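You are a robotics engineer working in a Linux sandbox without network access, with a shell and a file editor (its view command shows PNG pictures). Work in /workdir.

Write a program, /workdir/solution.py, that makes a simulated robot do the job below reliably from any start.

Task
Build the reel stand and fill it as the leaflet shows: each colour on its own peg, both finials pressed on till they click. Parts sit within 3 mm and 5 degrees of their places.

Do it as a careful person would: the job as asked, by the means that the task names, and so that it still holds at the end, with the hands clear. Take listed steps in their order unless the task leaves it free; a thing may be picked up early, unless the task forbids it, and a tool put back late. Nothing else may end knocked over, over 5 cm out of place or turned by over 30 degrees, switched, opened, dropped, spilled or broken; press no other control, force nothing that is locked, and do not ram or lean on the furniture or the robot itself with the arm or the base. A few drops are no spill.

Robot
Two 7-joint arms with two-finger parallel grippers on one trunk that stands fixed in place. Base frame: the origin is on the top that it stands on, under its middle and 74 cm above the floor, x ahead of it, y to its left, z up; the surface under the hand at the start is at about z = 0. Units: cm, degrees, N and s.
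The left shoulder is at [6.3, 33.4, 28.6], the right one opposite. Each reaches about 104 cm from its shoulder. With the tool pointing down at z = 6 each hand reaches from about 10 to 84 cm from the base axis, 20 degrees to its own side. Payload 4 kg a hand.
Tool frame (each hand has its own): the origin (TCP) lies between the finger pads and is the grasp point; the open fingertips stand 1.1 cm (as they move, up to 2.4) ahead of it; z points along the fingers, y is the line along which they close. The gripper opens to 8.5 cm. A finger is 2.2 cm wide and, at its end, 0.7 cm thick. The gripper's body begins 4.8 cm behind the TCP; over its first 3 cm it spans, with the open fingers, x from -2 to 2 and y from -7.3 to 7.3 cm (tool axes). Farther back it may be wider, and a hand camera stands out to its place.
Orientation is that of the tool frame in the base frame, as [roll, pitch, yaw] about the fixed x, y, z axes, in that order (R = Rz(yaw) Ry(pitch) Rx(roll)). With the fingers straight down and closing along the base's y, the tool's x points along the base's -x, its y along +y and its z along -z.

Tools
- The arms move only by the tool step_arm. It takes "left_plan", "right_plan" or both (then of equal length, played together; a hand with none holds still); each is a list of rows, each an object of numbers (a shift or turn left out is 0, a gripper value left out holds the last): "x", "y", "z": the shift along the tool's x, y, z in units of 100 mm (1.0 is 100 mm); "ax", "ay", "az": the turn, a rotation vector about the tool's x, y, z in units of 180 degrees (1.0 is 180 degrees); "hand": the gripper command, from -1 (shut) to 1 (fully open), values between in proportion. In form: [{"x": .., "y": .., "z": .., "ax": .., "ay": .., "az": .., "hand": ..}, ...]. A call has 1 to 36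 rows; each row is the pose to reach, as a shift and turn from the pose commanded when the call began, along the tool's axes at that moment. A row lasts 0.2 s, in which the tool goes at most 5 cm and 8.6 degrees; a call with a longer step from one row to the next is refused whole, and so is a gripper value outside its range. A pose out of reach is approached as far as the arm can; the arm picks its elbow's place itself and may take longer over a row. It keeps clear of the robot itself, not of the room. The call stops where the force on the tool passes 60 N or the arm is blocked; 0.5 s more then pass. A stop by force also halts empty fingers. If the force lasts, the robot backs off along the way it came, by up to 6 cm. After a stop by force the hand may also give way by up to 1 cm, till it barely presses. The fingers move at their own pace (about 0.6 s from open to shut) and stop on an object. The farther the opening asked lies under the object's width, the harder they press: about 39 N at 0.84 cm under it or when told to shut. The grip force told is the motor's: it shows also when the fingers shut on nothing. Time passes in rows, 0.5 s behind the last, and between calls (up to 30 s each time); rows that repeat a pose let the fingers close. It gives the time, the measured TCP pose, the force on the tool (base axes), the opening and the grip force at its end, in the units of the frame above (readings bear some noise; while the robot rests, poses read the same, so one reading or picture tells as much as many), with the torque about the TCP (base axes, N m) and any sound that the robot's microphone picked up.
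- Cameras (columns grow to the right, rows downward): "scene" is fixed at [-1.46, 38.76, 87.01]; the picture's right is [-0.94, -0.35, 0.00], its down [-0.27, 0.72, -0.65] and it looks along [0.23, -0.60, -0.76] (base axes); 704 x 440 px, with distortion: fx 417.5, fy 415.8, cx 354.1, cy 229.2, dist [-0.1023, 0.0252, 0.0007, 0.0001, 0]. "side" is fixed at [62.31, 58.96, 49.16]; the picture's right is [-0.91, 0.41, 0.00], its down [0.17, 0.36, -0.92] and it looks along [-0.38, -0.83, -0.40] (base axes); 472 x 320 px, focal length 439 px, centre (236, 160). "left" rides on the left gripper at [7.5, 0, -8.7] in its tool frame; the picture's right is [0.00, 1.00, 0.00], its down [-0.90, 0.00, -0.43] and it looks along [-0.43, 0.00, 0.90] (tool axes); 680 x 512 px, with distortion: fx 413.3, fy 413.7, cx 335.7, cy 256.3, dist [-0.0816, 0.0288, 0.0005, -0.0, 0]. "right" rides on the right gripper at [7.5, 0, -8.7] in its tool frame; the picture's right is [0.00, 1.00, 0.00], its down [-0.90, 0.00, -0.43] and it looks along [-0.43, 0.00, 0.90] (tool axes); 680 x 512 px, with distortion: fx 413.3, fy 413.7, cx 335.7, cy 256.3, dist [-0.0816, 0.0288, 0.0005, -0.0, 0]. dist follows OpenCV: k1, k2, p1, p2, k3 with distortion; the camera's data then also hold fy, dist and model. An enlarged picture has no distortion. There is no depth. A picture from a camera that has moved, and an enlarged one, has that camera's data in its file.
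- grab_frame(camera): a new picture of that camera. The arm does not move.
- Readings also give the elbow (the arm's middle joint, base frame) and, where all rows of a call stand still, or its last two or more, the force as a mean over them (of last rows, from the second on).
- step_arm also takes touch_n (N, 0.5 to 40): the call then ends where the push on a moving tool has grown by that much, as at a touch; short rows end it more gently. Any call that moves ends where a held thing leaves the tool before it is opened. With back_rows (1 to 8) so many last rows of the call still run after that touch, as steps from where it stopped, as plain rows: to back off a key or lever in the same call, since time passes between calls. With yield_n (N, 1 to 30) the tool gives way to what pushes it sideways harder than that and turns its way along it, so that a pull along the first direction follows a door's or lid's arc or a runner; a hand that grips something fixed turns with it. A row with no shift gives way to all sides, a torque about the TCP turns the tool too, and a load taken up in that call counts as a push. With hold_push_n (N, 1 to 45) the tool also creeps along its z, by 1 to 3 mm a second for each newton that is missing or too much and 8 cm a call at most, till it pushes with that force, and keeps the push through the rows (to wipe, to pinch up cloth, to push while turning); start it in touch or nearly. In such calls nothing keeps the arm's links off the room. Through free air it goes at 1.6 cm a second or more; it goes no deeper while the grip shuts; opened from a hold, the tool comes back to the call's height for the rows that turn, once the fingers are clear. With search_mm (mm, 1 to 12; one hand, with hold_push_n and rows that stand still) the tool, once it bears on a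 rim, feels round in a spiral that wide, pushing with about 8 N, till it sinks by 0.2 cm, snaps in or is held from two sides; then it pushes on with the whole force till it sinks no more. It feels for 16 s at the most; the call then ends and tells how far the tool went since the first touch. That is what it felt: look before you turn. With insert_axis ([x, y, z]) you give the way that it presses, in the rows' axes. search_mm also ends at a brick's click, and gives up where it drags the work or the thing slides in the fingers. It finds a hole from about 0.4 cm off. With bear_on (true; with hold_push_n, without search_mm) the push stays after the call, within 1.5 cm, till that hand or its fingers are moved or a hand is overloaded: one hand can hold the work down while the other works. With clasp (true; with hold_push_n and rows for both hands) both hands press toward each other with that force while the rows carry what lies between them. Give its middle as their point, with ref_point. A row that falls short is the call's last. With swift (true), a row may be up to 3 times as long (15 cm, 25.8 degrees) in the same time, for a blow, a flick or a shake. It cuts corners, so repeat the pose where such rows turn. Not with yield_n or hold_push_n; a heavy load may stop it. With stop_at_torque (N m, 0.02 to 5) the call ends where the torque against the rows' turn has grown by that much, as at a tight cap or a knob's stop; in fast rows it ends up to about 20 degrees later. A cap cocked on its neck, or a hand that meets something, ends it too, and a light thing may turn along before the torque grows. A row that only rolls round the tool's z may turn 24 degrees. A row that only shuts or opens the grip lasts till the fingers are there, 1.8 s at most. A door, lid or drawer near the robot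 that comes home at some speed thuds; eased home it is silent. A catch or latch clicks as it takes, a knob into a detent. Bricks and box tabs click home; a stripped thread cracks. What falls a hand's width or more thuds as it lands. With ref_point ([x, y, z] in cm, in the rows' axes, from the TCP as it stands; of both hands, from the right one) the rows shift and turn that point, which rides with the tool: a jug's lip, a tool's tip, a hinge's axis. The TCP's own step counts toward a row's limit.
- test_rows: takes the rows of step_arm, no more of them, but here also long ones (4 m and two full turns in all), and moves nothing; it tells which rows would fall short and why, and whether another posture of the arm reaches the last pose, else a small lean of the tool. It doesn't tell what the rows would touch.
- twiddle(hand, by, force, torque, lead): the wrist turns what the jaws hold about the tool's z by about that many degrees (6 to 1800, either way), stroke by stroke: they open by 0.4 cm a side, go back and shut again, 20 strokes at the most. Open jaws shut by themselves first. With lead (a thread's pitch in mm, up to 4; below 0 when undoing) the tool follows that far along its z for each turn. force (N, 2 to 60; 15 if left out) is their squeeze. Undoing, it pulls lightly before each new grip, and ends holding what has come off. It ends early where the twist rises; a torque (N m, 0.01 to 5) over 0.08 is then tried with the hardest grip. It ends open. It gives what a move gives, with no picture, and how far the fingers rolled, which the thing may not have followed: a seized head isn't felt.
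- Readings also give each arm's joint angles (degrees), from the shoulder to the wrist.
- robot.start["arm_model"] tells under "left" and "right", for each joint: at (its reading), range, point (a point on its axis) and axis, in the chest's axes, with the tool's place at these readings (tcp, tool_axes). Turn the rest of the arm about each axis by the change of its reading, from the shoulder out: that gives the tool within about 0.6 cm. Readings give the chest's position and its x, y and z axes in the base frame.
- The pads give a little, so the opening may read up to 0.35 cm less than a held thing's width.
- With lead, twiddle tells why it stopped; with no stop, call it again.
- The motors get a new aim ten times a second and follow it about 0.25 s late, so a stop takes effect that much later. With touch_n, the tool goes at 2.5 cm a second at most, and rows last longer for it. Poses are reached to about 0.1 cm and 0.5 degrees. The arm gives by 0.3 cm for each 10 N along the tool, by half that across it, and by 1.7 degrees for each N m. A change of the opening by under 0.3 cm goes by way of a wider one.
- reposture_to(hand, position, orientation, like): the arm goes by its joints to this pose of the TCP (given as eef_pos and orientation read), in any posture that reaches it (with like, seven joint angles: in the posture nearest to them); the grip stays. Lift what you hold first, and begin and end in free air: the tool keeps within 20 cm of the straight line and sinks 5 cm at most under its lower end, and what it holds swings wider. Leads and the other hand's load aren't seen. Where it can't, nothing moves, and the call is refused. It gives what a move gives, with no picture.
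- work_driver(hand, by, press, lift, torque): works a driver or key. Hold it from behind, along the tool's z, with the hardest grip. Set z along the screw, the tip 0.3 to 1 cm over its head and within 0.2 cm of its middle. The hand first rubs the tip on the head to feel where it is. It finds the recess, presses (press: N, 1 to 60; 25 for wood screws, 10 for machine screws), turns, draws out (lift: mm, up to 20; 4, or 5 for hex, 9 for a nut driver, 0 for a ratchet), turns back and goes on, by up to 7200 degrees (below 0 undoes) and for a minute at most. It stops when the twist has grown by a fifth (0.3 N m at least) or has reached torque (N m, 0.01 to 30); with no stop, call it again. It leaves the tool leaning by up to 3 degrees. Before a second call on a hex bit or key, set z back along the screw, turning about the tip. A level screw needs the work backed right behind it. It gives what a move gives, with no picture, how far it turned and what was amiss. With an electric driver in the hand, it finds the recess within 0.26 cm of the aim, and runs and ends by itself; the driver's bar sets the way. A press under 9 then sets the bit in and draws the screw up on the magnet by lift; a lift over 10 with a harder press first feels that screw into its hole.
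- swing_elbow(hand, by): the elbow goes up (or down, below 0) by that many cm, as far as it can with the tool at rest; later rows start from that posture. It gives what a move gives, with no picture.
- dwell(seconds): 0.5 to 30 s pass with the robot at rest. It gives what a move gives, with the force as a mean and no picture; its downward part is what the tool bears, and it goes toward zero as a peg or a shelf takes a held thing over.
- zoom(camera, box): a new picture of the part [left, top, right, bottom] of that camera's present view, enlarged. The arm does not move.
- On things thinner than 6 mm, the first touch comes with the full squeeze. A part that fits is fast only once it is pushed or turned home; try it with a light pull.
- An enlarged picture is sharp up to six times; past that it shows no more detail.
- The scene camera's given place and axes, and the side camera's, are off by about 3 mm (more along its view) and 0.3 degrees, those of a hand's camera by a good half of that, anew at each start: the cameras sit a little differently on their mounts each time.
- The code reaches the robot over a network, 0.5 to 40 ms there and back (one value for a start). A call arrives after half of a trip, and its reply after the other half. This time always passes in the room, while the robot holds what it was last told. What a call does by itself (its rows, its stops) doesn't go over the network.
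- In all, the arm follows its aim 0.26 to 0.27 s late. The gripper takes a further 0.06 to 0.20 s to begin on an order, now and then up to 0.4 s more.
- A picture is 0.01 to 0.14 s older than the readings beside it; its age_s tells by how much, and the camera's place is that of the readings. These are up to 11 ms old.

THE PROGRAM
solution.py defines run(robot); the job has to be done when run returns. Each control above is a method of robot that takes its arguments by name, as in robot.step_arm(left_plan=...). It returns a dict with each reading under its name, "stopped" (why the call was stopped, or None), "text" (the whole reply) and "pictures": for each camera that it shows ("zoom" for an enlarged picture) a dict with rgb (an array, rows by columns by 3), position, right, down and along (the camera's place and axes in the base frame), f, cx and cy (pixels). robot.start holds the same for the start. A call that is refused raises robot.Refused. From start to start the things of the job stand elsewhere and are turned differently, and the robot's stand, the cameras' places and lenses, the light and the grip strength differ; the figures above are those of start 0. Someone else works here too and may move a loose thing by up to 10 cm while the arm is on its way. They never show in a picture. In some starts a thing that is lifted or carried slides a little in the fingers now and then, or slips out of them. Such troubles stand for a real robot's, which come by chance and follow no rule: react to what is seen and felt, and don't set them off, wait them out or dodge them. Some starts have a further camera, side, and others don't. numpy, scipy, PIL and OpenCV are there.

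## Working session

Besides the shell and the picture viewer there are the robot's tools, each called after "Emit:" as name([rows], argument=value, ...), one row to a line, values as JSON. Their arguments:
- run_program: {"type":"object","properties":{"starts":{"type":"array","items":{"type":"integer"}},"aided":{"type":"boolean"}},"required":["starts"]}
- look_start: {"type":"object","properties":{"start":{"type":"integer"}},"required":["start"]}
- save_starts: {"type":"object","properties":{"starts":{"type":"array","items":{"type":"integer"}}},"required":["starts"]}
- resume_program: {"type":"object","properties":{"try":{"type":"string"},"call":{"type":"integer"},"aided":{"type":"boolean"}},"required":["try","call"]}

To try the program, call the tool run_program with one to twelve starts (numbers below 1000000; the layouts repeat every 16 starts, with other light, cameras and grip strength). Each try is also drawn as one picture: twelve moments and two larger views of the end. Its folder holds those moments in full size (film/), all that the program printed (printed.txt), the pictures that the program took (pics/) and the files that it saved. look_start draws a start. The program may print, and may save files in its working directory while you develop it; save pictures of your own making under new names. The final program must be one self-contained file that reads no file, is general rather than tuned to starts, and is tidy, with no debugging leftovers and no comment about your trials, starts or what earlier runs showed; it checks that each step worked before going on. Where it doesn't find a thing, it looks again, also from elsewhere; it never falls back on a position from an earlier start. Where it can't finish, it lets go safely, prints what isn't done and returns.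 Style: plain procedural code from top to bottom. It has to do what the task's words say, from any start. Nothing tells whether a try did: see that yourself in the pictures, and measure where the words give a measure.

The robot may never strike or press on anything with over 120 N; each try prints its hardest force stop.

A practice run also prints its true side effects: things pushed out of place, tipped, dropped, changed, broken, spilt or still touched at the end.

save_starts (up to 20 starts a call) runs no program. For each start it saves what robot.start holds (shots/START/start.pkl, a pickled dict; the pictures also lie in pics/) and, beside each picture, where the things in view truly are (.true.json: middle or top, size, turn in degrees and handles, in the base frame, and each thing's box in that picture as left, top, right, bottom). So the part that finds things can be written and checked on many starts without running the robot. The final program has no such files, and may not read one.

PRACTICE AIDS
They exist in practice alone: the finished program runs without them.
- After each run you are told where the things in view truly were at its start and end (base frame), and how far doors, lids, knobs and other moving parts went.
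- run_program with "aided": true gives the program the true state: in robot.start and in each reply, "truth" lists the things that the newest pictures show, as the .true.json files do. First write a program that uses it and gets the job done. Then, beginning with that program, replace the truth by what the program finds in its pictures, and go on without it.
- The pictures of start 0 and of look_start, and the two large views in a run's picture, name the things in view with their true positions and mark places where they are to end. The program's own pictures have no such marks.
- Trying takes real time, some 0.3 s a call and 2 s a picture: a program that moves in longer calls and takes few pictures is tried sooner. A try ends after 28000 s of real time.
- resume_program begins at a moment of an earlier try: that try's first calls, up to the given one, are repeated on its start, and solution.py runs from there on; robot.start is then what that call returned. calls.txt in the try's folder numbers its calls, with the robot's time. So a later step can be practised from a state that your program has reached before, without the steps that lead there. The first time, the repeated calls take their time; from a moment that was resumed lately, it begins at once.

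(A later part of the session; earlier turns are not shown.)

```bash
cd /workdir; sed -n 720,1100p solution.py
```

```text
    """The edge samples for this eye, given in the part's frame.

    Rounded outlines face it and are flatter on top; the marks on a face that it sees edge-on are left out.
    """
    below = (edges[:, 6] != 0) & (edges[:, 5] == 0) & (edges[:, 2] > eye[2])
    edges = np.where(below[:, None], edges * [1, 1, 1, -1, -1, -1, 1, 1], edges)
    edges[:, 6] *= 1 - 0.28 * np.maximum(unit(np.cross(edges[:, :3] - eye, edges[:, 3:6]))[:, 2] - 0.5, 0)
    marks = (edges[:, 6] == 0) & (edges[:, 7] != 0) & (np.hypot(edges[:, 0], edges[:, 1]) < 1.36)
    return edges[~marks | (np.abs(unit(edges[:, :3] - eye)[:, 2]) > 0.35)]


def shown_edges(view, kind, pose, others):
    """The edge samples of a part that this view should show."""
    eye = view["camera"][:3, 3]
    edges = facing(EDGES[kind], carry(inverse(pose), eye))
    points, directions = edge_points(edges, inverse(view["camera"]) @ pose)
    sideways = np.abs((unit(points) * directions).sum(1)) < 0.975
    points = carry(view["camera"], points)
    if gap_between(view["tool"], pose) < 6:  # In the hand's shadow a light rim may be darker than what is behind it.
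        edges[edges[:, 6] != 0, 7] = 0
    return edges[sideways & in_sight(view, points, others) & unhidden(eye, points, [(pose, SOLIDS[kind])], -0.02)]


def find_edges(view, edges, pose, reach):
    """For each sample the picture's edge within reach (pixels): its pixel, its normal and its strength."""
    points, directions = edge_points(edges, pose)
    pixels = to_pixels(view, points)
    along = unit(to_pixels(view, points + 0.01 * directions) - pixels)
    normals = np.c_[along[:, 1], -along[:, 0]]
    steps = np.arange(-np.ceil(reach) - 1.5, np.ceil(reach) + 1.6, 0.5)
    grid = pixels[:, None] + steps[None, :, None] * normals[:, None]
    profile = sum(sample(view["rgb"], grid + side * along[:, None], cv2.INTER_CUBIC)
                  for side in (-1.5, -0.5, 0.5, 1.5)) / 4 + 10
    # An edge lies where the light itself changes fastest; its strength is judged as the eye would.
    slope, contrast = (profile[:, 3:] ** power - profile[:, :-3] ** power for power in (2.2, 0.5))
    slope, steps = np.linalg.norm(slope, axis=2) * (edges[:, 7:8] * slope.sum(2) >= 0), steps[4:-1] - 0.75
    before, peak, after = slope[:, :-2], slope[:, 1:-1], slope[:, 2:]
    strength = np.linalg.norm(contrast[:, 1:-1], axis=2) * (peak >= before) * (peak > after)
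    rows, best = np.arange(len(edges)), (np.minimum(strength, 2.5) / (1 + (steps / reach) ** 2)).argmax(1)
    before, peak, after = before[rows, best], peak[rows, best], after[rows, best]
    offsets = steps[best] + 0.25 * np.clip((after - before) / (2 * peak - before - after + 1e-6), -1, 1)
    return pixels + offsets[:, None] * normals, normals, strength[rows, best]


def misses_of(view, edges, pose, pixels, normals):
    """How far the samples lie from these pixels, along these normals."""
    return ((to_pixels(view, edge_points(edges, pose)[0]) - pixels) * normals).sum(1)


def fit_edges(sightings, spread, reaches):
    """Finds the numbers (near zero, by spread) that lay edges best on pictures.

    A sighting is (view, edges, function from the numbers to the edges' pose in the camera's frame); reaches
    are the distances in cm over which edges are sought, round by round. Gives the numbers, their
    uncertainty, the share of the samples that lie on an edge, and the count of samples.
    """
    sightings = [sighting for sighting in sightings if len(sighting[1])]
    spread = np.array(spread, float)
    free = np.flatnonzero(spread)
    numbers, doubt = np.zeros(len(spread)), spread.copy()
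    if not sightings:
        return numbers, doubt, 0.0, 0
    scales = [view["focal"][0] / np.median(carry(place(numbers), edges[:, :3])[:, 2])
              for view, edges, place in sightings]
    for reach in reaches:
        found = [find_edges(view, edges, place(numbers), max(2.0, reach * scale))
                 for (view, edges, place), scale in zip(sightings, scales)]

        def misses(values):
            return np.concatenate([misses_of(view, edges, place(values), pixels, normals)
                                   for (view, edges, place), (pixels, normals, _) in zip(sightings, found)])

        trust = np.clip((np.concatenate([strength for _, _, strength in found]) - 0.2) / 0.6, 0, 1)
        scale = np.concatenate([np.full(len(edges), s) for (_, edges, _), s in zip(sightings, scales)])
        miss = misses(numbers)
        slopes = np.stack([(misses(numbers + 1e-3 * np.eye(len(spread))[i]) - miss) / 1e-3 for i in free], 1)
        noise, change = np.maximum(0.6, 0.02 * scale), np.zeros(len(free))
        for narrowing in (1, 0.5, 0.3, 0.2, 0.2):
            width = np.maximum(noise, narrowing * reach * scale)
            weights = trust / (1 + ((miss + slopes @ change) / width) ** 2) ** 1.5 / noise ** 2
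            normal = slopes.T @ (slopes * weights[:, None]) + np.diag(spread[free] ** -2.0)
            change = -np.linalg.solve(normal, slopes.T @ (weights * miss) + numbers[free] / spread[free] ** 2)
        numbers[free] += change
    doubt[free] = np.sqrt(np.diag(np.linalg.inv(normal)))
    hits = trust * (np.abs(misses(numbers)) < np.maximum(1.0, 0.06 * scale))
    needed = np.concatenate([np.abs(edges[:, 7]) != 0.5 for _, edges, _ in sightings])
    return numbers, doubt, hits.sum() / max(np.maximum(needed, hits).sum(), 1), len(hits)


def nudged(pose, numbers, pivot):
    """The pose shifted and turned along the axes of the pivot frame."""
    return pivot @ shift(*numbers[:3]) @ turn(*numbers[3:6]) @ inverse(pivot) @ pose


def fit_parts(views, parts, others, pivot, spread, reaches):
    """Fits parts (kind, pose) that move as one. Gives their motion, and the rest as fit_edges does."""
    motion = np.eye(4)
    for rounds in (reaches, reaches[-2:]):
        sightings = []
        for view in views:
            back = inverse(view["camera"])
            for kind, pose in parts:
                mates = [(motion @ place, SOLIDS[mate]) for mate, place in parts if place is not pose]
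                sightings.append((view, shown_edges(view, kind, motion @ pose, others + mates),
                                  lambda numbers, back=back, pose=motion @ pose, pivot=motion @ pivot:
                                  back @ nudged(pose, numbers, pivot)))
        numbers, doubt, share, count = fit_edges(sightings, spread, rounds)
        motion = nudged(motion, numbers, motion @ pivot)
    return motion, doubt, share, count


# ------------------------------------------------------------------------------------------ finding parts

# Outlines are sought on a grid of such cells, in so many directions, by so many samples each.
CELL, BINS, SAMPLES = 0.25, 24, 60
# The share of a part's edges that must show for it to count as found, and the turns in which it is sought.
LEAST_SHARE = {"base": 0.4, "leaflet": 0.6, "cheek": 0.6, "rail": 0.65, "bar": 0.7, "reel": 0.58, "finial": 0.72}
YAWS = {"base": range(0, 180, 2), "leaflet": range(-40, 41), "cheek": range(0, 360, 3), "rail": range(0, 360, 2),
        "bar": range(0, 360, 2), "reel": range(0, 360, 12), "finial": range(0, 360, 15)}
# The ways in which a fallen part may be turned, lying or leaning on something.
TUMBLES = {"cheek": [turn(x=lean) @ turn(y=roll) for roll in range(-108, 109, 9) for lean in (0, -7, 7, -14, 14)],
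           "rail": [turn(y=lean) @ turn(x=roll) for roll in range(-120, 121, 30) for lean in range(0, 36, 5)],
           "bar": [turn(y=lean) @ turn(x=roll) for roll in range(0, 180, 30) for lean in range(0, 56, 5)],
           "reel": [turn(y=lean) for lean in range(0, 91, 15)],
           "finial": [turn(y=lean) for lean in (0, 28, 56, 84, 112, 140)]}
# How high up it may have come to rest.
TOP_LEVELS = {"cheek": 4, "rail": 11, "bar": 18, "reel": 15, "finial": 18}
# The ways in which a part may slide in the fingers, along and about the tool's axes.
SLIDE_UNITS = np.array([1, 1, 1, 25, 10, 25])
SLIDES = np.array([(x, 0, z, roll, tilt, 0) for x in (0, 0.3, -0.3, 0.6, -0.6) for z in (0, 0.5, -0.5)
                   for roll in (0, 11, -11) for tilt in (0, 5, -5)])


def on_level(eyes, rays, z):
    return eyes + rays * (z - eyes[..., 2:]) / rays[..., 2:]


def sliding(kind, pose):
    """The pivot and the spread of a fit in which a part may slide and turn on what it rests on."""
    spins = kind in ROUND and abs(pose[2, 2]) > 0.99
    return shift(*pose[:3, 3]), np.array([1.0, 1.0, 0.0, 0.0, 0.0, 0.0 if spins else 10.0])


def floating(kind, pose):
    """The pivot and the spread of a fit in which a part may move in every way."""
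    middle = BALLS[kind][:, :3].mean(0)
    return pose @ shift(*middle), np.array([1.0, 1.0, 1.0, 15.0, 15.0, 0.0 if kind in ROUND else 15.0])


def upright(pose):
    """Whether a part stands on the table as it was laid out."""
    return pose[2, 2] > 0.9999 and abs(pose[2, 3]) < 0.01


def may_rest(known, kind, pose, slack):
    """Whether a part at this pose bears on this kit's end of the table or on known parts, and goes through nothing."""
    balls, known = carried_balls(pose, BALLS[kind]), known + [(np.eye(4), TRUNK)]
    distances = np.array([balls[:, 2]] + [distance_to(*body, balls[:, :3]) for body in known])
    bears = [True] + [solids is not SOLIDS["leaflet"] for _, solids in known]
    return (pose[1, 3] < WORLD["left_end"] + 13 and distances.min() > -slack
            and (distances[bears] - balls[:, 3]).min() < 2.3 * slack)


def picture_edges(view):
    """For each edge pixel of a picture: the eye, the ray through it, and a ray one pixel farther along the edge."""
    image = cv2.GaussianBlur(np.sqrt(view["rgb"] + np.float32(10)), (0, 0), 0.7)
    across, down = (cv2.Sobel(image, cv2.CV_32F, *order) for order in ((1, 0), (0, 1)))
    rows, columns = np.nonzero(cv2.Canny(np.int16(100 * across), np.int16(100 * down), 130, 220, L2gradient=True))
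    slopes = np.stack([across[rows, columns], down[rows, columns]], -1)
    slope = unit(slopes[np.arange(len(rows)), (slopes ** 2).sum(2).argmax(1)])
    eye, pixels = view["camera"][:3, 3], np.c_[columns, rows]
    rays, ahead = rays_through(view, pixels), rays_through(view, pixels + np.c_[-slope[:, 1], slope[:, 0]])
    keep = unit(rays)[:, 2] < -0.5
    keep[keep] = in_sight(view, on_level(eye, rays[keep], 2), [])
    return np.stack([0 * rays + eye, rays, ahead], 1)[keep]


def open_edges(view, known, z=0.0):
    """The edges in a view as points and directions at this height, apart from those that known bodies would hide."""
    if view["edges"] is None:
        view["edges"] = picture_edges(view)
    points, ahead = (on_level(view["edges"][:, 0], view["edges"][:, i], z) for i in (1, 2))
    eye = view["camera"][:3, 3]
    shown = unhidden(eye, points + 1.5 * unit(points - eye), known, 0.2)
    return points[shown], unit(ahead - points)[shown]


def outline(kind, rest):
    """Points, directions and shades of the edges that a part in this pose shows from above."""
    camera = shift(z=300) @ DOWNWARD
    edges = facing(EDGES[kind], carry(inverse(rest), camera[:3, 3]))
    points, directions = edge_points(edges, inverse(camera) @ rest)
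    points, directions = carry(camera, points), directions @ camera[:3, :3].T
    shown = np.flatnonzero(unhidden(camera[:3, 3], points + [0, 0, 0.6], [(rest, SOLIDS[kind])], 0.06)
                           & (np.abs(directions[:, 2]) < 0.8))
    shown = shown[np.linspace(0, len(shown) - 1, SAMPLES).astype(int)]
    return points[shown], directions[shown], edges[shown, 7] * (rest[2, 2] > 0.9)


def edge_map(views, known, z, corner, size):
    """By direction and by cell of the table, how well these views show an edge at this height (4 at most)."""
    total = np.zeros((BINS, size, size), np.uint8)
    for view in views:
        points, directions = open_edges(view, known, z)
        cells = np.clip(np.round((points[:, :2] - corner) / CELL).astype(int), 0, size - 1)
        grid = np.zeros_like(total)
        for slack in (-0.7, 0, 0.7):
            bins = np.round(bearing(*directions[:, :2].T) * BINS / 360 + slack).astype(int) % BINS
            grid[bins, cells[:, 0], cells[:, 1]] = 1
        total += np.array([cv2.dilate(plane, np.ones((3, 3), np.uint8)) for plane in grid]) + grid
    return np.minimum(total, 4)


def guesses(views, known, kind, rests, area, most):
    """Rough poses of a part in one of these rests within the area (x, y, half width), the likeliest first."""
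    rim, size = int(np.linalg.norm(EDGES[kind][:, :3], axis=1).max() / CELL) + 4, int(2 * area[2] / CELL)
    corner = np.array(area[:2]) - area[2]
    maps, peaks = {}, []
    for rest in rests:
        points, directions, shades = outline(kind, rest)
        keys = [(round(3 * z) / 3, shade != 0) for z, shade in zip(points[:, 2], shades)]
        for z, shaded in set(keys) - set(maps):
            grid = edge_map(views, known, z, corner - rim * CELL, size + 2 * rim)
            maps[z, shaded] = grid if shaded else np.maximum(grid[:BINS // 2], grid[BINS // 2:])
        best, best_yaw = np.zeros((size, size), np.uint8), np.zeros((size, size), np.int16)
        for yaw in [0] if kind in ROUND and rest[2, 2] > 0.99 else YAWS[kind]:
            cells = np.round(carry(turn(z=yaw), points)[:, :2] / CELL).astype(int) + rim
            bins = np.round((bearing(*directions[:, :2].T) + yaw + 180 * (shades < 0)) * BINS / 360).astype(int)
            votes = np.zeros_like(best)
            for (i, j), k, key in zip(cells.tolist(), bins.tolist(), keys):
                votes += maps[key][k % len(maps[key]), i:i + size, j:j + size]
            best_yaw[votes > best] = yaw
            best = np.maximum(best, votes)
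        for _ in range(2 + 3 * most // len(rests)):
            i, j = np.unravel_index(best.argmax(), best.shape)
            peaks.append((int(best[i, j]), shift(*corner + CELL * np.array([i, j])) @ turn(z=best_yaw[i, j]) @ rest))
            cv2.circle(best, (int(j), int(i)), int(1.5 / CELL), 0, -1)
    return [pose for votes, pose in sorted(peaks, key=lambda peak: -peak[0])[:6 * most]
            if votes > 0.6 * SAMPLES and may_rest(known, kind, pose, 0.35 if len(rests) == 1 else 0.8)][:most]


def best_fits(views, known, kind, poses, freedom, wanted, least_merit=0.0):
    """Fits a part from each of these rough poses, and gives the best fits that leave each other room."""
    fits, found = [], []
    for pose in poses:
        motion, doubt, share, count = fit_parts(views, [(kind, pose)], known, *freedom(kind, pose), (0.6, 0.3, 0.15))
        if share > LEAST_SHARE[kind] and count > 35 and doubt[:3].max() < 0.2:
            fits.append((share * count / (count + 0.2 * len(EDGES[kind])), motion @ pose))
    for merit, pose in sorted(fits, key=lambda fit: -fit[0]):
        if len(found) < wanted and merit > least_merit and may_rest(known + found, kind, pose, 0.35):
            found.append((pose, SOLIDS[kind]))
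    return [pose for pose, _ in found]


def find_standing(views, kind, lost):
    """Where the views show these lost things standing on the table, beside the known bodies."""
    known = bodies() + held_bodies() + WORLD["walls"]
    eyes = np.array([view["camera"][:3, 3] for view in views])
    area = (*eyes[:, :2].mean(0), eyes[:, 2].max() + np.ptp(eyes[:, :2], axis=0).max() / 2)
    if kind == "leaflet":  # Another kit's leaflet may stand farther off; the stand's own is behind its base.
        area = (*stand_pose()[:2, 3] + [22, 0], 26)
    poses = guesses(views, known, kind, [np.eye(4)], area, len(lost) + 6 + 2 * len(views))
    poses += [thing["pose"] for thing in lost[:2] if upright(thing["pose"])]
    return best_fits(views, known, kind, poses, sliding, len(lost))


def find_fallen(views, kind, lost, near):
    """Where views from several sides show these lost things near this point, however they lie and on whatever.

    A poor fit counts only once a whole search has brought no better one.
    """
    known, poses = bodies() + WORLD["walls"], [thing["pose"] for thing in lost]
    poses += guesses(views, known, kind, [np.eye(4)], (*near[:2], 40), 6)
    for levels in ([0], np.arange(1.6, TOP_LEVELS[kind], 1.6)):
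        rests = [resting(kind, attitude, level) for attitude in TUMBLES[kind] for level in levels]
        poses += guesses(views, known, kind, rests, (*near[:2], 24), 30)
    poses = best_fits(views, known, kind, poses, floating, len(lost),
                      LEAST_SHARE[kind] * all(thing["searches"] < 2 for thing in lost))
    points = EDGES[kind][:, :3]
    return [shift(*pose[:2, 3]) @ turn(z=bearing(*pose[:2, 0]))
            if np.abs(carry(pose, points) - points)[:, 2].max() < 0.5 else pose for pose in poses]


def find_walls(views):
    """Takes the strongest long line at the back of the table, and that at its right, for the foot of a wall.

    While a wall isn't seen, the arms keep out of all room beyond the parts and their own first places.
    """
    points, directions = (np.concatenate(part) for part in zip(*(open_edges(view, bodies()) for view in views)))
    inside = np.array([pose[:3, 3] for pose, _ in bodies()] + [view["tool"][:3, 3] for view in WORLD["first"].values()])
    WORLD.update(walls=[], bounds=[])
    for heading, nearest in ((0, 62), (-90, 39)):
        local, along = carry(turn(z=-heading), points), carry(turn(z=-heading), directions)
        nearest = max(nearest, carry(turn(z=-heading), inside)[:, 0].max() + 2)
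        parallel = (np.abs(along[:, 0]) < 0.15) & (local[:, 0] > nearest)
        cells = np.unique(np.round(local[parallel, :2]).astype(int), axis=0)
        lengths = np.bincount(cells[:, 0], minlength=1)
        seen = lengths.max() >= 12
        distance = np.flatnonzero(lengths >= 0.7 * lengths.max())[0] - 0.5 if seen else nearest + 4
        wall = np.array([box(distance, 200, -150, 150, -10, 150)])
        WORLD["walls" if seen else "bounds"].append((turn(z=heading), wall))


def tint_of(views, pose):
    """The tint of the label of the reel at this pose, which is the same at both ends."""
    spokes = np.stack([ring(0, 0, REEL_TOP, r, 24)[:, :3] for r in (0.8, 0.95, 1.1, 1.33, 1.37, 1.4, 1.43)], 1)
    tints = []
    for view in views:
        for end in (pose, pose @ shift(z=REEL_TOP) @ DOWNWARD):
            shown = in_sight(view, carry(end, spokes[:, -1] + [0, 0, 0.1]), bodies())
            slant = angle_between(end[:3, 2], view["camera"][:3, 3] - carry(end, [0, 0, REEL_TOP]))
            if shown.sum() >= 6 and slant < 75:
                pixels = project(view, carry(end, spokes[shown]))
                colours = np.log(np.maximum(sample(view["rgb"], pixels, cv2.INTER_CUBIC), 0) + 5)
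                label, rim = np.median(colours[:, :3], (0, 1)), np.median(colours[:, 3:].max(1), 0)
                tints.append([label[0] - label[1], label[2] - label[1], (label - rim).mean()])
    return np.median(tints, 0) if tints else None


def things_of(kind, *states):
    return [thing for thing in THINGS if thing["kind"] == kind and (not states or thing["state"] in states)]


def claim(views, kinds=tuple(COUNTS), fallen_near=None):
    """Finds in these views what it can of the things whose place isn't known."""
    for kind in kinds:
        lost = things_of(kind, "lost")
        if not lost:
            continue
        poses = find_standing(views, kind, lost) if fallen_near is None else find_fallen(views, kind, lost, fallen_near)
        tints = [tint_of(views, pose) if kind == "reel" else np.zeros(3) for pose in poses]
        costs = [[(0.3 if thing["tint"] is None or tint is None else np.linalg.norm(thing["tint"] - tint))
                  + 0.002 * gap_between(thing["pose"], pose) for pose, tint in zip(poses, tints)] for thing in lost]
        for i, j in zip(*linear_sum_assignment(np.reshape(costs, (len(lost), len(poses))))):
            if lost[i]["tint"] is None:
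                lost[i]["tint"] = tints[j]
            if lost[i]["tint"] is not None:
                lost[i].update(pose=poses[j], state="loose", searches=0)


def camera_slide(view):
    """About how far a camera sits off its place on the hand, by where it sees the open fingers."""
    fits = []
    for start in np.mgrid[-3:4, -2:3, -2:3].reshape(3, -1).T * [0.17, 0.22, 0.4]:
        sighting = (view, FINGER_EDGES, lambda numbers, start=start: inverse(MOUNT @ shift(*start + numbers)))
        numbers, _, share, _ = fit_edges([sighting], (0.15, 0.15, 0.25), (0.15, 0.08, 0.05))
        fits.append((share, start + numbers))
    return max(fits, key=lambda fit: fit[0])[1]


def calibrate(views, things):
    """Finds how each camera sits on its hand, and each arm on the table, from the fingers and these things."""
    sightings = []
    for view in views:
        first, rough = 9 * list(SIDES).index(view["hand"]), ARMS[view["hand"]]["mount"][:3, 3]

        def mount(numbers, first=first, rough=rough):
            return shift(*rough + numbers[first + 3:first + 6]) @ turn(*numbers[first + 6:first + 9])

        sightings.append((view, FINGER_EDGES, lambda numbers, mount=mount: inverse(MOUNT @ mount(numbers))))
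        for i, thing in enumerate(things):
            def place(numbers, view=view, first=first, mount=mount, at=18 + 3 * i, pose=thing["pose"]):
                camera = shift(*numbers[first:first + 3]) @ view["told"] @ mount(numbers)
                return inverse(camera) @ shift(*numbers[at:at + 2]) @ swung(pose, numbers[at + 2])

            sightings.append((view, shown_edges(view, thing["kind"], thing["pose"], bodies([thing])), place))
    spread = [0.1, 0.1, 0.1, 0.1, 0.1, 0.1, 0.2, 0.2, 0.2] * 2 + [1, 1, 3] * len(things)
    numbers = fit_edges(sightings, spread, (0.3, 0.2, 0.12, 0.08, 0.05))[0]
    for arm, (offset, slide, tilt) in zip(ARMS.values(), numbers[:18].reshape(2, 3, 3)):
        arm.update(offset=offset, mount=shift(*arm["mount"][:3, 3] + slide) @ turn(*tilt))
    for thing, (x, y, yaw) in zip(things, numbers[18:].reshape(-1, 3)):
        thing["pose"] = shift(x, y) @ swung(thing["pose"], yaw)
    for view in views:
        calibrated(view)


def see_things(views, wanted, fallen_near=None):
    """Checks the places of the loose things in these views, and after a fall those of the stand's parts too.

    A thing that isn't at its place is sought; if it isn't found, it counts as lost only if it is wanted.
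    """
```

```bash
cd /workdir; sed -n 1100,1480p solution.py
```

```text
    """
    doubtful = []
    for thing in THINGS[2:]:
        kind, pose, state = thing["kind"], thing["pose"], thing["state"]
        near = [view for view in views if gap_between(pose, view["camera"]) < 1.7 * view["camera"][2, 3]]
        if state == "loose" or state == "placed" and fallen_near is not None:
            pivot, spread = sliding(kind, pose)
            motion, _, share, count = fit_parts(near, [(kind, pose)], bodies([thing]) + held_bodies(), pivot,
                                                0.3 * spread, (0.5, 0.25, 0.1))
            if count > 35 and share < (0.72 if state == "loose" else 0.4):
                thing["state"] = "lost"
                doubtful.append((thing, dict(thing, state=state), share))
            elif count > 35 and state == "loose":
                thing["pose"] = motion @ pose
    claim(views, TUMBLES, fallen_near)
    for thing, before, share in doubtful:
        missed = before["state"] == "loose" and share < LEAST_SHARE[thing["kind"]] - 0.1
        if thing["state"] == "lost" and not (missed and any(thing is one for one in wanted)):
            thing.update(before)
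        elif before["state"] == "placed" and misfit(thing["kind"], thing["pose"], before["pose"]) < 0.8:
            thing.update(before)


def fit_stand(view, pose, slack):
    """Fits the stand's frame as a whole from this rough pose. Gives the share of its edges seen, and its motion."""
    frame = [thing for thing in THINGS if thing["state"] == "placed" and thing["kind"] not in ROUND]
    jump = pose @ inverse(stand_pose())
    motion, _, share, count = fit_parts(
        [view], [(thing["kind"], jump @ thing["pose"]) for thing in frame], bodies(frame) + held_bodies(),
        pose, (slack, slack, min(slack / 3, 0.06), 0, 0, 4 * slack), (0.2 + slack, 0.3, 0.15, 0.08))
    return share * (count > 20), motion @ jump


def see_stand(view, slack=0.5, carriers=()):
    """Fits the stand, first within about this slack, and then the carriers on it. False if it isn't in view."""
    share, motion = fit_stand(view, stand_pose(), slack)
    if share < 0.75:
        loose = bodies([thing for thing in THINGS if thing["state"] == "placed"])
        for pose in guesses([view], loose, "base", [np.eye(4)], (*stand_pose()[:2, 3], 13), 5):
            pose = pose @ turn(z=180 * (pose[:3, 0] @ stand_pose()[:3, 0] < 0))
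            rival = fit_stand(view, pose, 0.5)
            if rival[0] > max(share + 0.12, 0.65):
                share, motion = rival
    if share < 0.5:
        return False
    arm = ARMS[view["hand"]]
    change = np.clip(arm["offset"][2] - motion[2, 3], -0.3, 0.3) - arm["offset"][2]
    arm.update(offset=arm["offset"] + [0, 0, change], bias=arm["bias"] - [0, 0, change])
    calibrated(view)
    for thing in THINGS:
        if thing["state"] == "placed":
            thing["pose"] = shift(z=-motion[2, 3]) @ motion @ thing["pose"]
    for thing in carriers:
        motion, _, share, count = fit_parts([view], [(thing["kind"], thing["pose"])], bodies([thing]) + held_bodies(),
                                            thing["pose"], (0.03, 0.03, 0, 0, 0, 0.15), (0.15, 0.08))
        if share > 0.6 and count > 40:
            thing["pose"] = motion @ thing["pose"]
    return True


def learn_load(view, thing):
    """Fits a part that has just been gripped, and notes just where its edges show, to tell later if it has slid.

    False if it isn't where it should be along the fingers' faces.
    """
    kind, others = thing["kind"], bodies([thing])
    pose, spread = view["tool"] @ thing["in_hand"], (0.03, 0.03, 0, 0, 0, 0.1)
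    pose = fit_parts([view], [(kind, pose)], others, view["camera"], spread, (0.12, 0.08, 0.05))[0] @ pose
    edges, local = shown_edges(view, kind, pose, others), inverse(view["camera"]) @ pose
    thing.update(in_hand=inverse(view["tool"]) @ pose, edges=edges)
    if not len(edges):
        return False
    pixels, normals, strength = find_edges(view, edges, local, 2.0)
    miss, wider = (misses_of(view, edges + bulge * np.eye(8)[6], local, pixels, normals) for bulge in (0, 0.1))
    edges[:, 6] -= 0.1 * miss / (wider - miss)
    thing["edges"] = edges[strength > 0.6]
    telling = np.abs(edges[:, 3:6] @ pose[:3, :3].T @ unit(np.cross(view["tool"][:3, 1], [0, 0, 1]))) < 0.9
    return (strength[telling] > 0.6).sum() > 0.5 * telling.sum()


def see_load(view):
    """Checks where the held part sits in the fingers, and follows it if it has slid. False if it isn't seen."""
    thing, pads = ARMS[view["hand"]]["holds"], shift(z=1.4)
    in_hand, mount, rolls = thing["in_hand"], inverse(view["camera"]) @ view["tool"], thing["kind"] == "finial"
    points = carry(view["camera"], edge_points(thing["edges"], mount @ in_hand)[0])
    edges, fits = thing["edges"][in_sight(view, points, bodies())], []
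    if len(edges) < 15:
        return True
    for start in np.vstack([np.zeros(6), SLIDES[(SLIDES[:, 3] == 0) | rolls]]):
        spread = (0.001,) * 6 if not fits else (0.3, 0.05, 0.3, 5, 5, 5) if rolls else (0.3, 0.02, 0.3, 0.3, 5, 0.3)
        sighting = (view, edges, lambda numbers, start=start: mount @ nudged(in_hand, start + numbers, pads))
        slide = start + fit_edges([sighting], spread, (0.3, 0.2, 0.1, 0.05, 0.03))[0]
        local = mount @ nudged(in_hand, slide, pads)
        pixels, normals, strength = find_edges(view, edges, local, 2.0)
        match = np.mean((strength > 0.4) / (1 + (misses_of(view, edges, local, pixels, normals) / 0.6) ** 2))
        fits.append((match - 0.03 * (len(fits) > 0) - 0.02 * np.linalg.norm(slide / SLIDE_UNITS), match, slide))
    _, match, slide = max(fits, key=lambda fit: fit[0])
    if match > 0.35:
        thing["in_hand"] = nudged(in_hand, slide, pads)
    return match > 0.35


# ------------------------------------------------------------------------------------------ looking around

LOOKOUT_HEIGHT = 38.0
# The looks around the base once it is found: the hand, how far ahead and to the left of it, and the camera's heading.
FIRST_LOOKS = (("left", 5, 12, 0), ("left", 5, 8, 90), ("left", 5, 32, 90), ("left", 0, 12, -90),
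               ("right", 8, -10, 90), ("right", 8, -36, 90), ("right", 12, -20, 0), ("right", 5, -12, -100))


def stand_pose():
    return THINGS[0]["pose"]


def park(robot, hand, needed=np.array([[0, 0, -99, 0]])):
    """Takes this arm up and away from the stand, and out of the room (balls) that the other arm needs."""
    def margin(pose):
        balls = arm_balls(hand, pose)
        return min((cdist(balls[:, :3], needed[:, :3]) - balls[:, 3:] - needed[:, 3]).min(), 8)

    arm = ARMS[hand]
    if arm["parked"] and margin(None) > 4:
        return
    poses = np.array([tool_pose(carry(shift(*shoulder(hand)[:2]) @ turn(z=swing), [out, 0, 43]), swing + spin)
                      for out in (30, 19, 41, 52) for swing in SIDES[hand] * np.arange(-30, 81, 10)
                      for spin in (0, 90, -90)])
    poses = poses[(joint_room(hand, poses) > 0) & (clearance(hand, poses, arm["opening"], load_balls(hand)) > 3)]
    margins = np.array([margin(pose) for pose in poses])
    merits = (np.linalg.norm(poses[:, :2, 3] - [45, stand_pose()[1, 3]], axis=1) + SIDES[hand] * poses[:, 1, 3]
              - 3 * np.abs(np.linalg.norm(poses[:, :2, 3] - shoulder(hand)[:2], axis=1) - 30) + 30 * margins)
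    better = margins > (margin(None) + 1 if arm["parked"] else -99)
    arm["parked"] = travel(robot, hand, poses[better][np.argsort(-merits[better], kind="stable")][:9]) or arm["parked"]


def go(robot, hand, goals, opening=None):
    """Travels to one of the goals, once the other arm has made way."""
    way = from_polar(hand, np.concatenate(way_by(hand, *polar_ends(hand, goals[0]), 12, 0, -2)))
    park(robot, OTHER[hand], np.vstack([arm_balls(hand, pose) for pose in way[::-2]]))
    ARMS[hand]["parked"] = False
    return travel(robot, hand, goals, opening)


def lookouts(hand, points, weights, heading, earlier):
    """Poses high over the table from which this hand's camera sees these points, each with its merit."""
    middle, foot = np.average(points, 0, weights), shoulder(hand)[:2]
    poses, merits = [], []
    for spin in range(-180, 180, 30):
        for pitch in (10, -5, 25):
            pose = tool_pose((0, 0, LOOKOUT_HEIGHT), heading + spin, pitch)
            camera = pose @ MOUNT
            spot = (middle - on_level(camera[:3, 3], camera[:3, :3] @ [0, -0.15, 1], 0))[:2] - foot
            pose[:2, 3] = foot + unit(spot) * np.clip(np.linalg.norm(spot), 28, 58)
            poses.append(pose)
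            apart = min([gap_between(pose @ MOUNT, view["camera"]) for view in earlier] + [20])
            merits.append(apart / 40 - abs(spin) / 400 - abs(pitch - 10) / 200)
    poses = np.array(poses)
    free = (joint_room(hand, poses) > 3) & (poses[:, 0, 3] < 55)
    free[free] = clearance(hand, poses[free], ARMS[hand]["opening"], load_balls(hand), [OTHER[hand]]) > 3
    rated = []
    for pose, merit in zip(poses[free], np.array(merits)[free]):
        view = dict(WORLD["first"][hand], camera=pose @ MOUNT, tool=pose, other_arm=np.zeros((0, 4)))
        rated.append((merit + np.average(well_seen(view, points), weights=weights), hand, pose))
    return rated


def well_seen(view, points):
    return in_sight(view, points, bodies() + WORLD["walls"]) & (unit(points - view["camera"][:3, 3])[:, 2] < -0.72)


def look_over(robot, hands, points, heading, weights=None, earlier=()):
    """A view of these points from above, apart from earlier ones, with the camera toward about this heading.

    None if there is no way.
    """
    rated = sorted((lookout for hand in hands for lookout in lookouts(hand, points, weights, heading, earlier)),
                   key=lambda lookout: -lookout[0])
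    for hand in dict.fromkeys(hand for _, hand, _ in rated):
        poses = [pose for _, owner, pose in rated if owner == hand]
        if go(robot, hand, poses[:6], FULL_OPENING if ARMS[hand]["holds"] is None else None):
            return look(robot, hand)
    return None


def patch(x, y, half, z=3.0):
    """Points on a square, a little above the table."""
    steps = np.arange(-half, half + 0.1, 3)
    return np.array([[x + i, y + j, z] for i in steps for j in steps])


def search(robot, things, near, views):
    """Looks for these lost things patch by patch, first where the views haven't shown the table near this point.

    Once the work has begun, a thing may have fallen and upset others: then all of a patch is checked from three sides.
    """
    table = patch(near[0], near[1], 72)
    table = table[(table[:, 0] > -6) & (table[:, 0] < 72)]
    for pose, solids in WORLD["walls"] + [(np.eye(4), TRUNK)] + bodies():
        table = table[distance_to(pose, solids, table) > 0.5]
    begun, kinds = THINGS[0]["state"] == "placed", dict.fromkeys(thing["kind"] for thing in things)
    weights = np.exp(-np.linalg.norm(table[:, :2] - near[:2], axis=1) / 14)
    for view in views:
        weights[well_seen(view, table)] *= 0.05
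    for count in range(6):
        close = np.linalg.norm(table[::7, None] - table, axis=2) < 16
        chosen, fresh = close[(close @ weights).argmax()], []
        for heading in (90, -30, -150):
            if all(thing["state"] != "lost" for thing in things):
                return
            view = look_over(robot, ARMS, table[chosen], heading + 40 * count, weights[chosen], fresh)
            if view is not None:
                fresh.append(view)
                views.append(view)
                for some in () if begun else ([view], views):
                    claim(some, kinds)
        if begun and fresh:
            see_stand(min(fresh, key=lambda view: gap_between(view["camera"], stand_pose())))
            see_things(fresh, THINGS[2:], np.average(table[chosen], 0, weights[chosen]))
        weights[chosen] *= 0.4
        for view in fresh:
            weights[well_seen(view, table)] *= 0.5


def survey(robot):
    """Finds the parts, the leaflet and the walls, and calibrates the cameras. False if there is no base."""
    views = list(WORLD["first"].values())
    for view in views:
        ARMS[view["hand"]]["mount"] = shift(*camera_slide(view))
        calibrated(view)
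    find_walls(views)
    for hand, arm in ARMS.items():
        for _ in range(int(np.abs(postures(hand, arm["aim"][None])[0][0] - arm["joints"]).max() // 15) + 1):
            settle(robot, hand, aimed_pose(hand), 15)
    search(robot, THINGS[:1], stand_pose()[:3, 3], views)
    if THINGS[0]["state"] == "lost":
        return False
    x, y = stand_pose()[:2, 3]
    WORLD["left_end"] = y + 38
    for hand, ahead, aside, heading in FIRST_LOOKS:
        view = look_over(robot, [hand], patch(x + ahead, y + aside, 12, 8), heading)
        if view is not None:
            views.append(view)
            find_walls(views)
    calibrate(views, THINGS[:1])
    WORLD["walls"] = []
    claim(views, ["leaflet", "cheek", "rail"])
    calibrate(views, THINGS[:1] + [thing for thing in THINGS[2:] if thing["state"] == "loose"])
    claim(views)
    find_walls(views)
    search(robot, THINGS, stand_pose()[:3, 3], views)
    left_end = WORLD["left_end"] = max(carry(pose, solids[:, :3])[:, 1].max() for pose, solids in bodies())
    WORLD["unknown"] = [(np.eye(4), np.array([box(-20, 80, left_end + 18, left_end + 90, 0, 34)])),
                        (np.eye(4), np.array([box(53, 80, left_end + 5, left_end + 20, 0, 27)]))]
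    return True


# ------------------------------------------------------------------------------------------ choosing grasps

HOVER = 9.0
# The ways in which a part can rest on the table. From each, one move can turn it into an earlier one.
RESTS = {kind: [resting(kind, attitude) for attitude in [np.eye(4)] + attitudes] for kind, attitudes in
         {"cheek": [turn(y=90), turn(y=-90)], "rail": [turn(x=90)], "bar": [turn(y=90), turn(x=90)],
          "reel": [turn(y=90)], "finial": [turn(y=83.6)]}.items()}
ALONG, ACROSS = (0, 180), (-90, 90)
# Grips on a part in one of its rests: the rest's number, the pads' middle (x, y) from the part's origin, the height of
# their lowest corner, how far they reach past their middle, the camera's sides, the width, and how much it is avoided.
GRIPS = {
    "cheek": [(0, 0, -0.3, 2.0, 1.5, [-90], 1.8, 0), (0, 0, 0, 3.0, 1.0, [-90], 1.8, 0.1),
              (0, 0, 2.7, 5.2, 1.1, [-90], 1.8, 0.15), (0, 0, POST_Y, 10.8, 1.3, [-90], 1.8, 0.4),
              (0, 0, POST_Y, 10.8, 1.3, ALONG, 2.0, 0.6)]
    + [(rest, side * x, y, 0.15, 0.5, sides, width, cost)
       for rest, side in ((1, 1), (2, -1)) for x, y, sides, width, cost in
       ((9.8, POST_Y, ALONG, 2.0, 1.0), (11.8, POST_Y, ALONG, 2.0, 1.1), (2.55, -2.7, ACROSS, 5.1, 1.3))],
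    "rail": [(0, x, 0, 0.2, 0.5, [0], 3.6, cost) for x, cost in ((3, 0), (0, 0.2), (-3, 0.5), (8, 1.0), (-8, 1.2))]
    + [(0, x, 0, 1.5, 1.1, [90], 5.15, 0.8 + abs(x) / 15) for x in (0, 4.6, -4.6)]
    + [(1, x, -2.9, 0.3, 1.0, ACROSS, 5.15, 0.8 + abs(x) / 15) for x in (0, 4.6, -4.6)]
    + [(1, x, -0.6, 2.0, 0.8, ALONG, 1.2, 1.1 + abs(x) / 15) for x in (0, 4.6, -4.6, 9, -9)],
    "bar": [(0, 4.6, 0, 0.4, 0.9, [0], 1.8, 0), (0, 7, 0, 0.4, 0.9, [0], 1.8, 0.4),
            (0, 4.6, 0, 1.2, 0.5, [0], 1.8, 0.5)]
    + [(0, x, 0, 0.3, 0.6, [0], 1.8, 0.9 + abs(x) / 30) for x in (0, -5, 9.5, -9.5)]
    + [(2, x, -1.1, 0.15, 0.5, ALONG, 2.2, 1.0 + abs(x) / 30) for x in (0, 5, -5, 9.5, -9.5)],
    "reel": [(0, 0, 0, 2.0, 1.2, [0], 2.9, 0), (0, 0, 0, 2.8, 0.8, [0], 2.9, 0.2),
             (1, 2.2, 0, 0.25, 1.0, [0], 2.9, 0.5), (1, 3.2, 0, 0.5, 0.7, ALONG, 2.9, 0.6),
             (1, 2.2, 0, 0.8, 0.7, [90], 4.4, 0.9), (1, 4.1, 0, 0.5, 0.6, ALONG, 2.9, 1.1),
             (1, 2.2, 0, 1.9, 0.4, [90], 4.4, 1.3), (0, 0, 0, 3.5, 0.4, [0], 2.9, 1.3)],
    "finial": [(0, 0, 0, 0.5, 1.2, [0], 2.16, 0), (0, 0, 0, 1.3, 0.5, [0], 2.16, 0.6),
               (1, 1.8, 0, 0.05, 0.5, ALONG, 2.16, 0.8), (1, 2.3, 0, 0.3, 0.4, ALONG, 2.16, 1.3),
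               (1, 1.3, 0, 0.3, 0.4, ALONG, 2.16, 1.3)],
}
PITCHES = (0, 12, -12, 24, -24, 36, -36, 48, -48, 60, -60)
BEST_PITCH = {"bar": -24}  # From there the camera sees both ends of it.
BEST_HOLD = 1.7  # About the highest merit that a hold can have.


def grasps_of(kind):
    """The tool's poses in a part's frame, each with its cost and its width, the cheapest first."""
    found = []
    for number, x, y, low, reach, sides, width, cost in GRIPS[kind]:
        hand, rest = np.vstack([finger_balls(width + 1), HAND_BALLS]), RESTS[kind][number]
        for heading, pitch in ((heading, pitch) for heading in sides for pitch in PITCHES):
            height = low + reach * np.cos(np.radians(pitch)) + 1.1 * abs(np.sin(np.radians(pitch)))
            pads = tool_pose((x + rest[0, 3], y + rest[1, 3], height), heading, pitch)
            pose = inverse(rest) @ pads @ shift(z=reach - fingertip(width))
            if (distance_to(np.eye(4), SOLIDS[kind], carry(pose, hand[:, :3])) - hand[:, 3]).min() > 0.3:
                found.append((cost + abs(pitch - BEST_PITCH.get(kind, 0)) / 120 + (pitch < 0) * 0.05, width, pose))
    return sorted(found, key=lambda grasp: grasp[0])


GRASPS = {kind: grasps_of(kind) for kind in GRIPS}


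def gaps_above(hand, poses, opening, thing, place):
    """For each pose on the part at this place, the hand's least clearance there and on its way up."""
    chain = np.array([backed_off(pose, height) for pose in poses for height in (0, 1.2, 2.5, 4.5, 6.5, HOVER)])
    gaps = clearance(hand, chain, opening, but=[thing, OTHER[hand]])
    if thing["kind"] not in ROUND:
        balls = np.vstack([finger_balls(opening + 0.5), HAND_BALLS])
        points = balls[:, :3] @ chain[:, :3, :3].swapaxes(1, 2) + chain[:, None, :3, 3]
        gaps[(distance_to(place, SOLIDS[thing["kind"]], points) - balls[:, 3]).min(1) < 0.05] = -1
    return gaps.reshape(len(poses), -1).min(1)


def best_hold(hand, place, grasp, opening, thing):
    """The merit and the twin of the best way to hold a part at this place; the merit is negative if there is none."""
    twins = TWINS[thing["kind"]]
    poses = place @ twins @ grasp
    able = (poses[:, 2, 2] < -0.45) & (np.abs(poses[:, 2, 1]) < 0.72)
    able[able] = joint_room(hand, poses[able]) > 0
    if not able.any():
        return -1, None
    twins, poses = twins[able], poses[able]
    hovers = np.array([backed_off(pose, HOVER) for pose in poses])
    rooms = np.minimum(joint_room(hand, poses), joint_room(hand, hovers))
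    gaps = gaps_above(hand, poses, opening, thing, place)
    shown = unhidden(poses[0, :3, 3], (hovers @ MOUNT)[:, :3, 3], bodies([thing]) + [(np.eye(4), TRUNK)], 0.5)
    merits = (2 * np.minimum(gaps, 0.5) + 0.02 * np.minimum(gaps, 3) + 0.3 * shown + 0.05 * np.minimum(rooms, 6)
              + 0.001 * rooms - np.abs(postures(hand, poses)[0][:, 6]) / 3000) * (1 - np.abs(poses[:, 2, 1]) / 2)
    merits[(gaps < 0.05) | (rooms < 0)] = -1
    return merits.max(), twins[merits.argmax()]


def plan_move(thing, start, goal, holds):
    """The best hand and grasp to take a part from start to goal, or None. Holds once rated are kept in holds."""
    best = {"merit": -np.inf}
    for number, (cost, width, grasp) in enumerate(GRASPS[thing["kind"]]):
        for hand in ARMS:
            merit, twins = 2 * BEST_HOLD - 2 * cost - 0.5 * ARMS[hand]["parked"], []
            for place, opening in ((start, width + 0.7), (goal, width + 0.5)):
                if merit > best["merit"] and (hand, number) not in thing["failed"]:
                    key = (place.tobytes(), hand, number, opening)
                    if key not in holds:
                        holds[key] = best_hold(hand, place, grasp, opening, thing)
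                    merit += holds[key][0] - BEST_HOLD if holds[key][0] > 0 else -np.inf
                    twins.append(holds[key][1])
            if len(twins) == 2 and merit > best["merit"]:
                best = {"hand": hand, "width": width, "grasp": grasp, "take_twin": twins[0], "give_twin": twins[1],
                        "merit": merit, "key": (hand, number)}
    return best if "hand" in best else None


def free_spots(thing, rest, near, count):
    """So many poses for a part in this rest on free places of the table, the more the nearer to this point."""
    balls = BALLS[thing["kind"]]
    spots = patch(near[0], near[1], 45, 0)
    spots = spots[(spots[:, 0] > 12) & (spots[:, 0] < 62) & (spots[:, 1] < WORLD["left_end"])]
    turns = [turn(z=yaw) @ rest for yaw in ([0] if thing["kind"] in ROUND and upright(rest) else range(0, 360, 45))]
    poses = np.array([shift(*spot) @ one for spot in spots[np.argsort(np.linalg.norm(spots[:, :2] - near[:2], axis=1))]
                      for one in turns])
    points = balls[:, :3] @ poses[:, :3, :3].swapaxes(1, 2) + poses[:, None, :3, 3]
    beyond_kit = (shift(y=WORLD["left_end"] + 8), np.array([box(-99, 99, 0, 99, -9, 99)]))
    for pose, solids in obstacles([thing]) + [beyond_kit]:
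        free = (distance_to(pose, solids, points) - balls[:, 3]).min(1) > 3
        poses, points = poses[free], points[free]
    return poses[np.unique((np.linspace(0, 1, count, False) ** 2 * len(poses)).astype(int))[:len(poses)]]


def plan_stopover(thing, goal):
    """A spot on the table that brings a part a move nearer to its goal, and the plan to put it there."""
    start, rests, holds = thing["pose"], RESTS[thing["kind"]], {}
    best_merit, best = -np.inf, (None, None)
    for number, rest in enumerate(rests[:1] if upright(start) else rests):
        for rank, spot in enumerate(free_spots(thing, rest, start[:3, 3], 50)):
```

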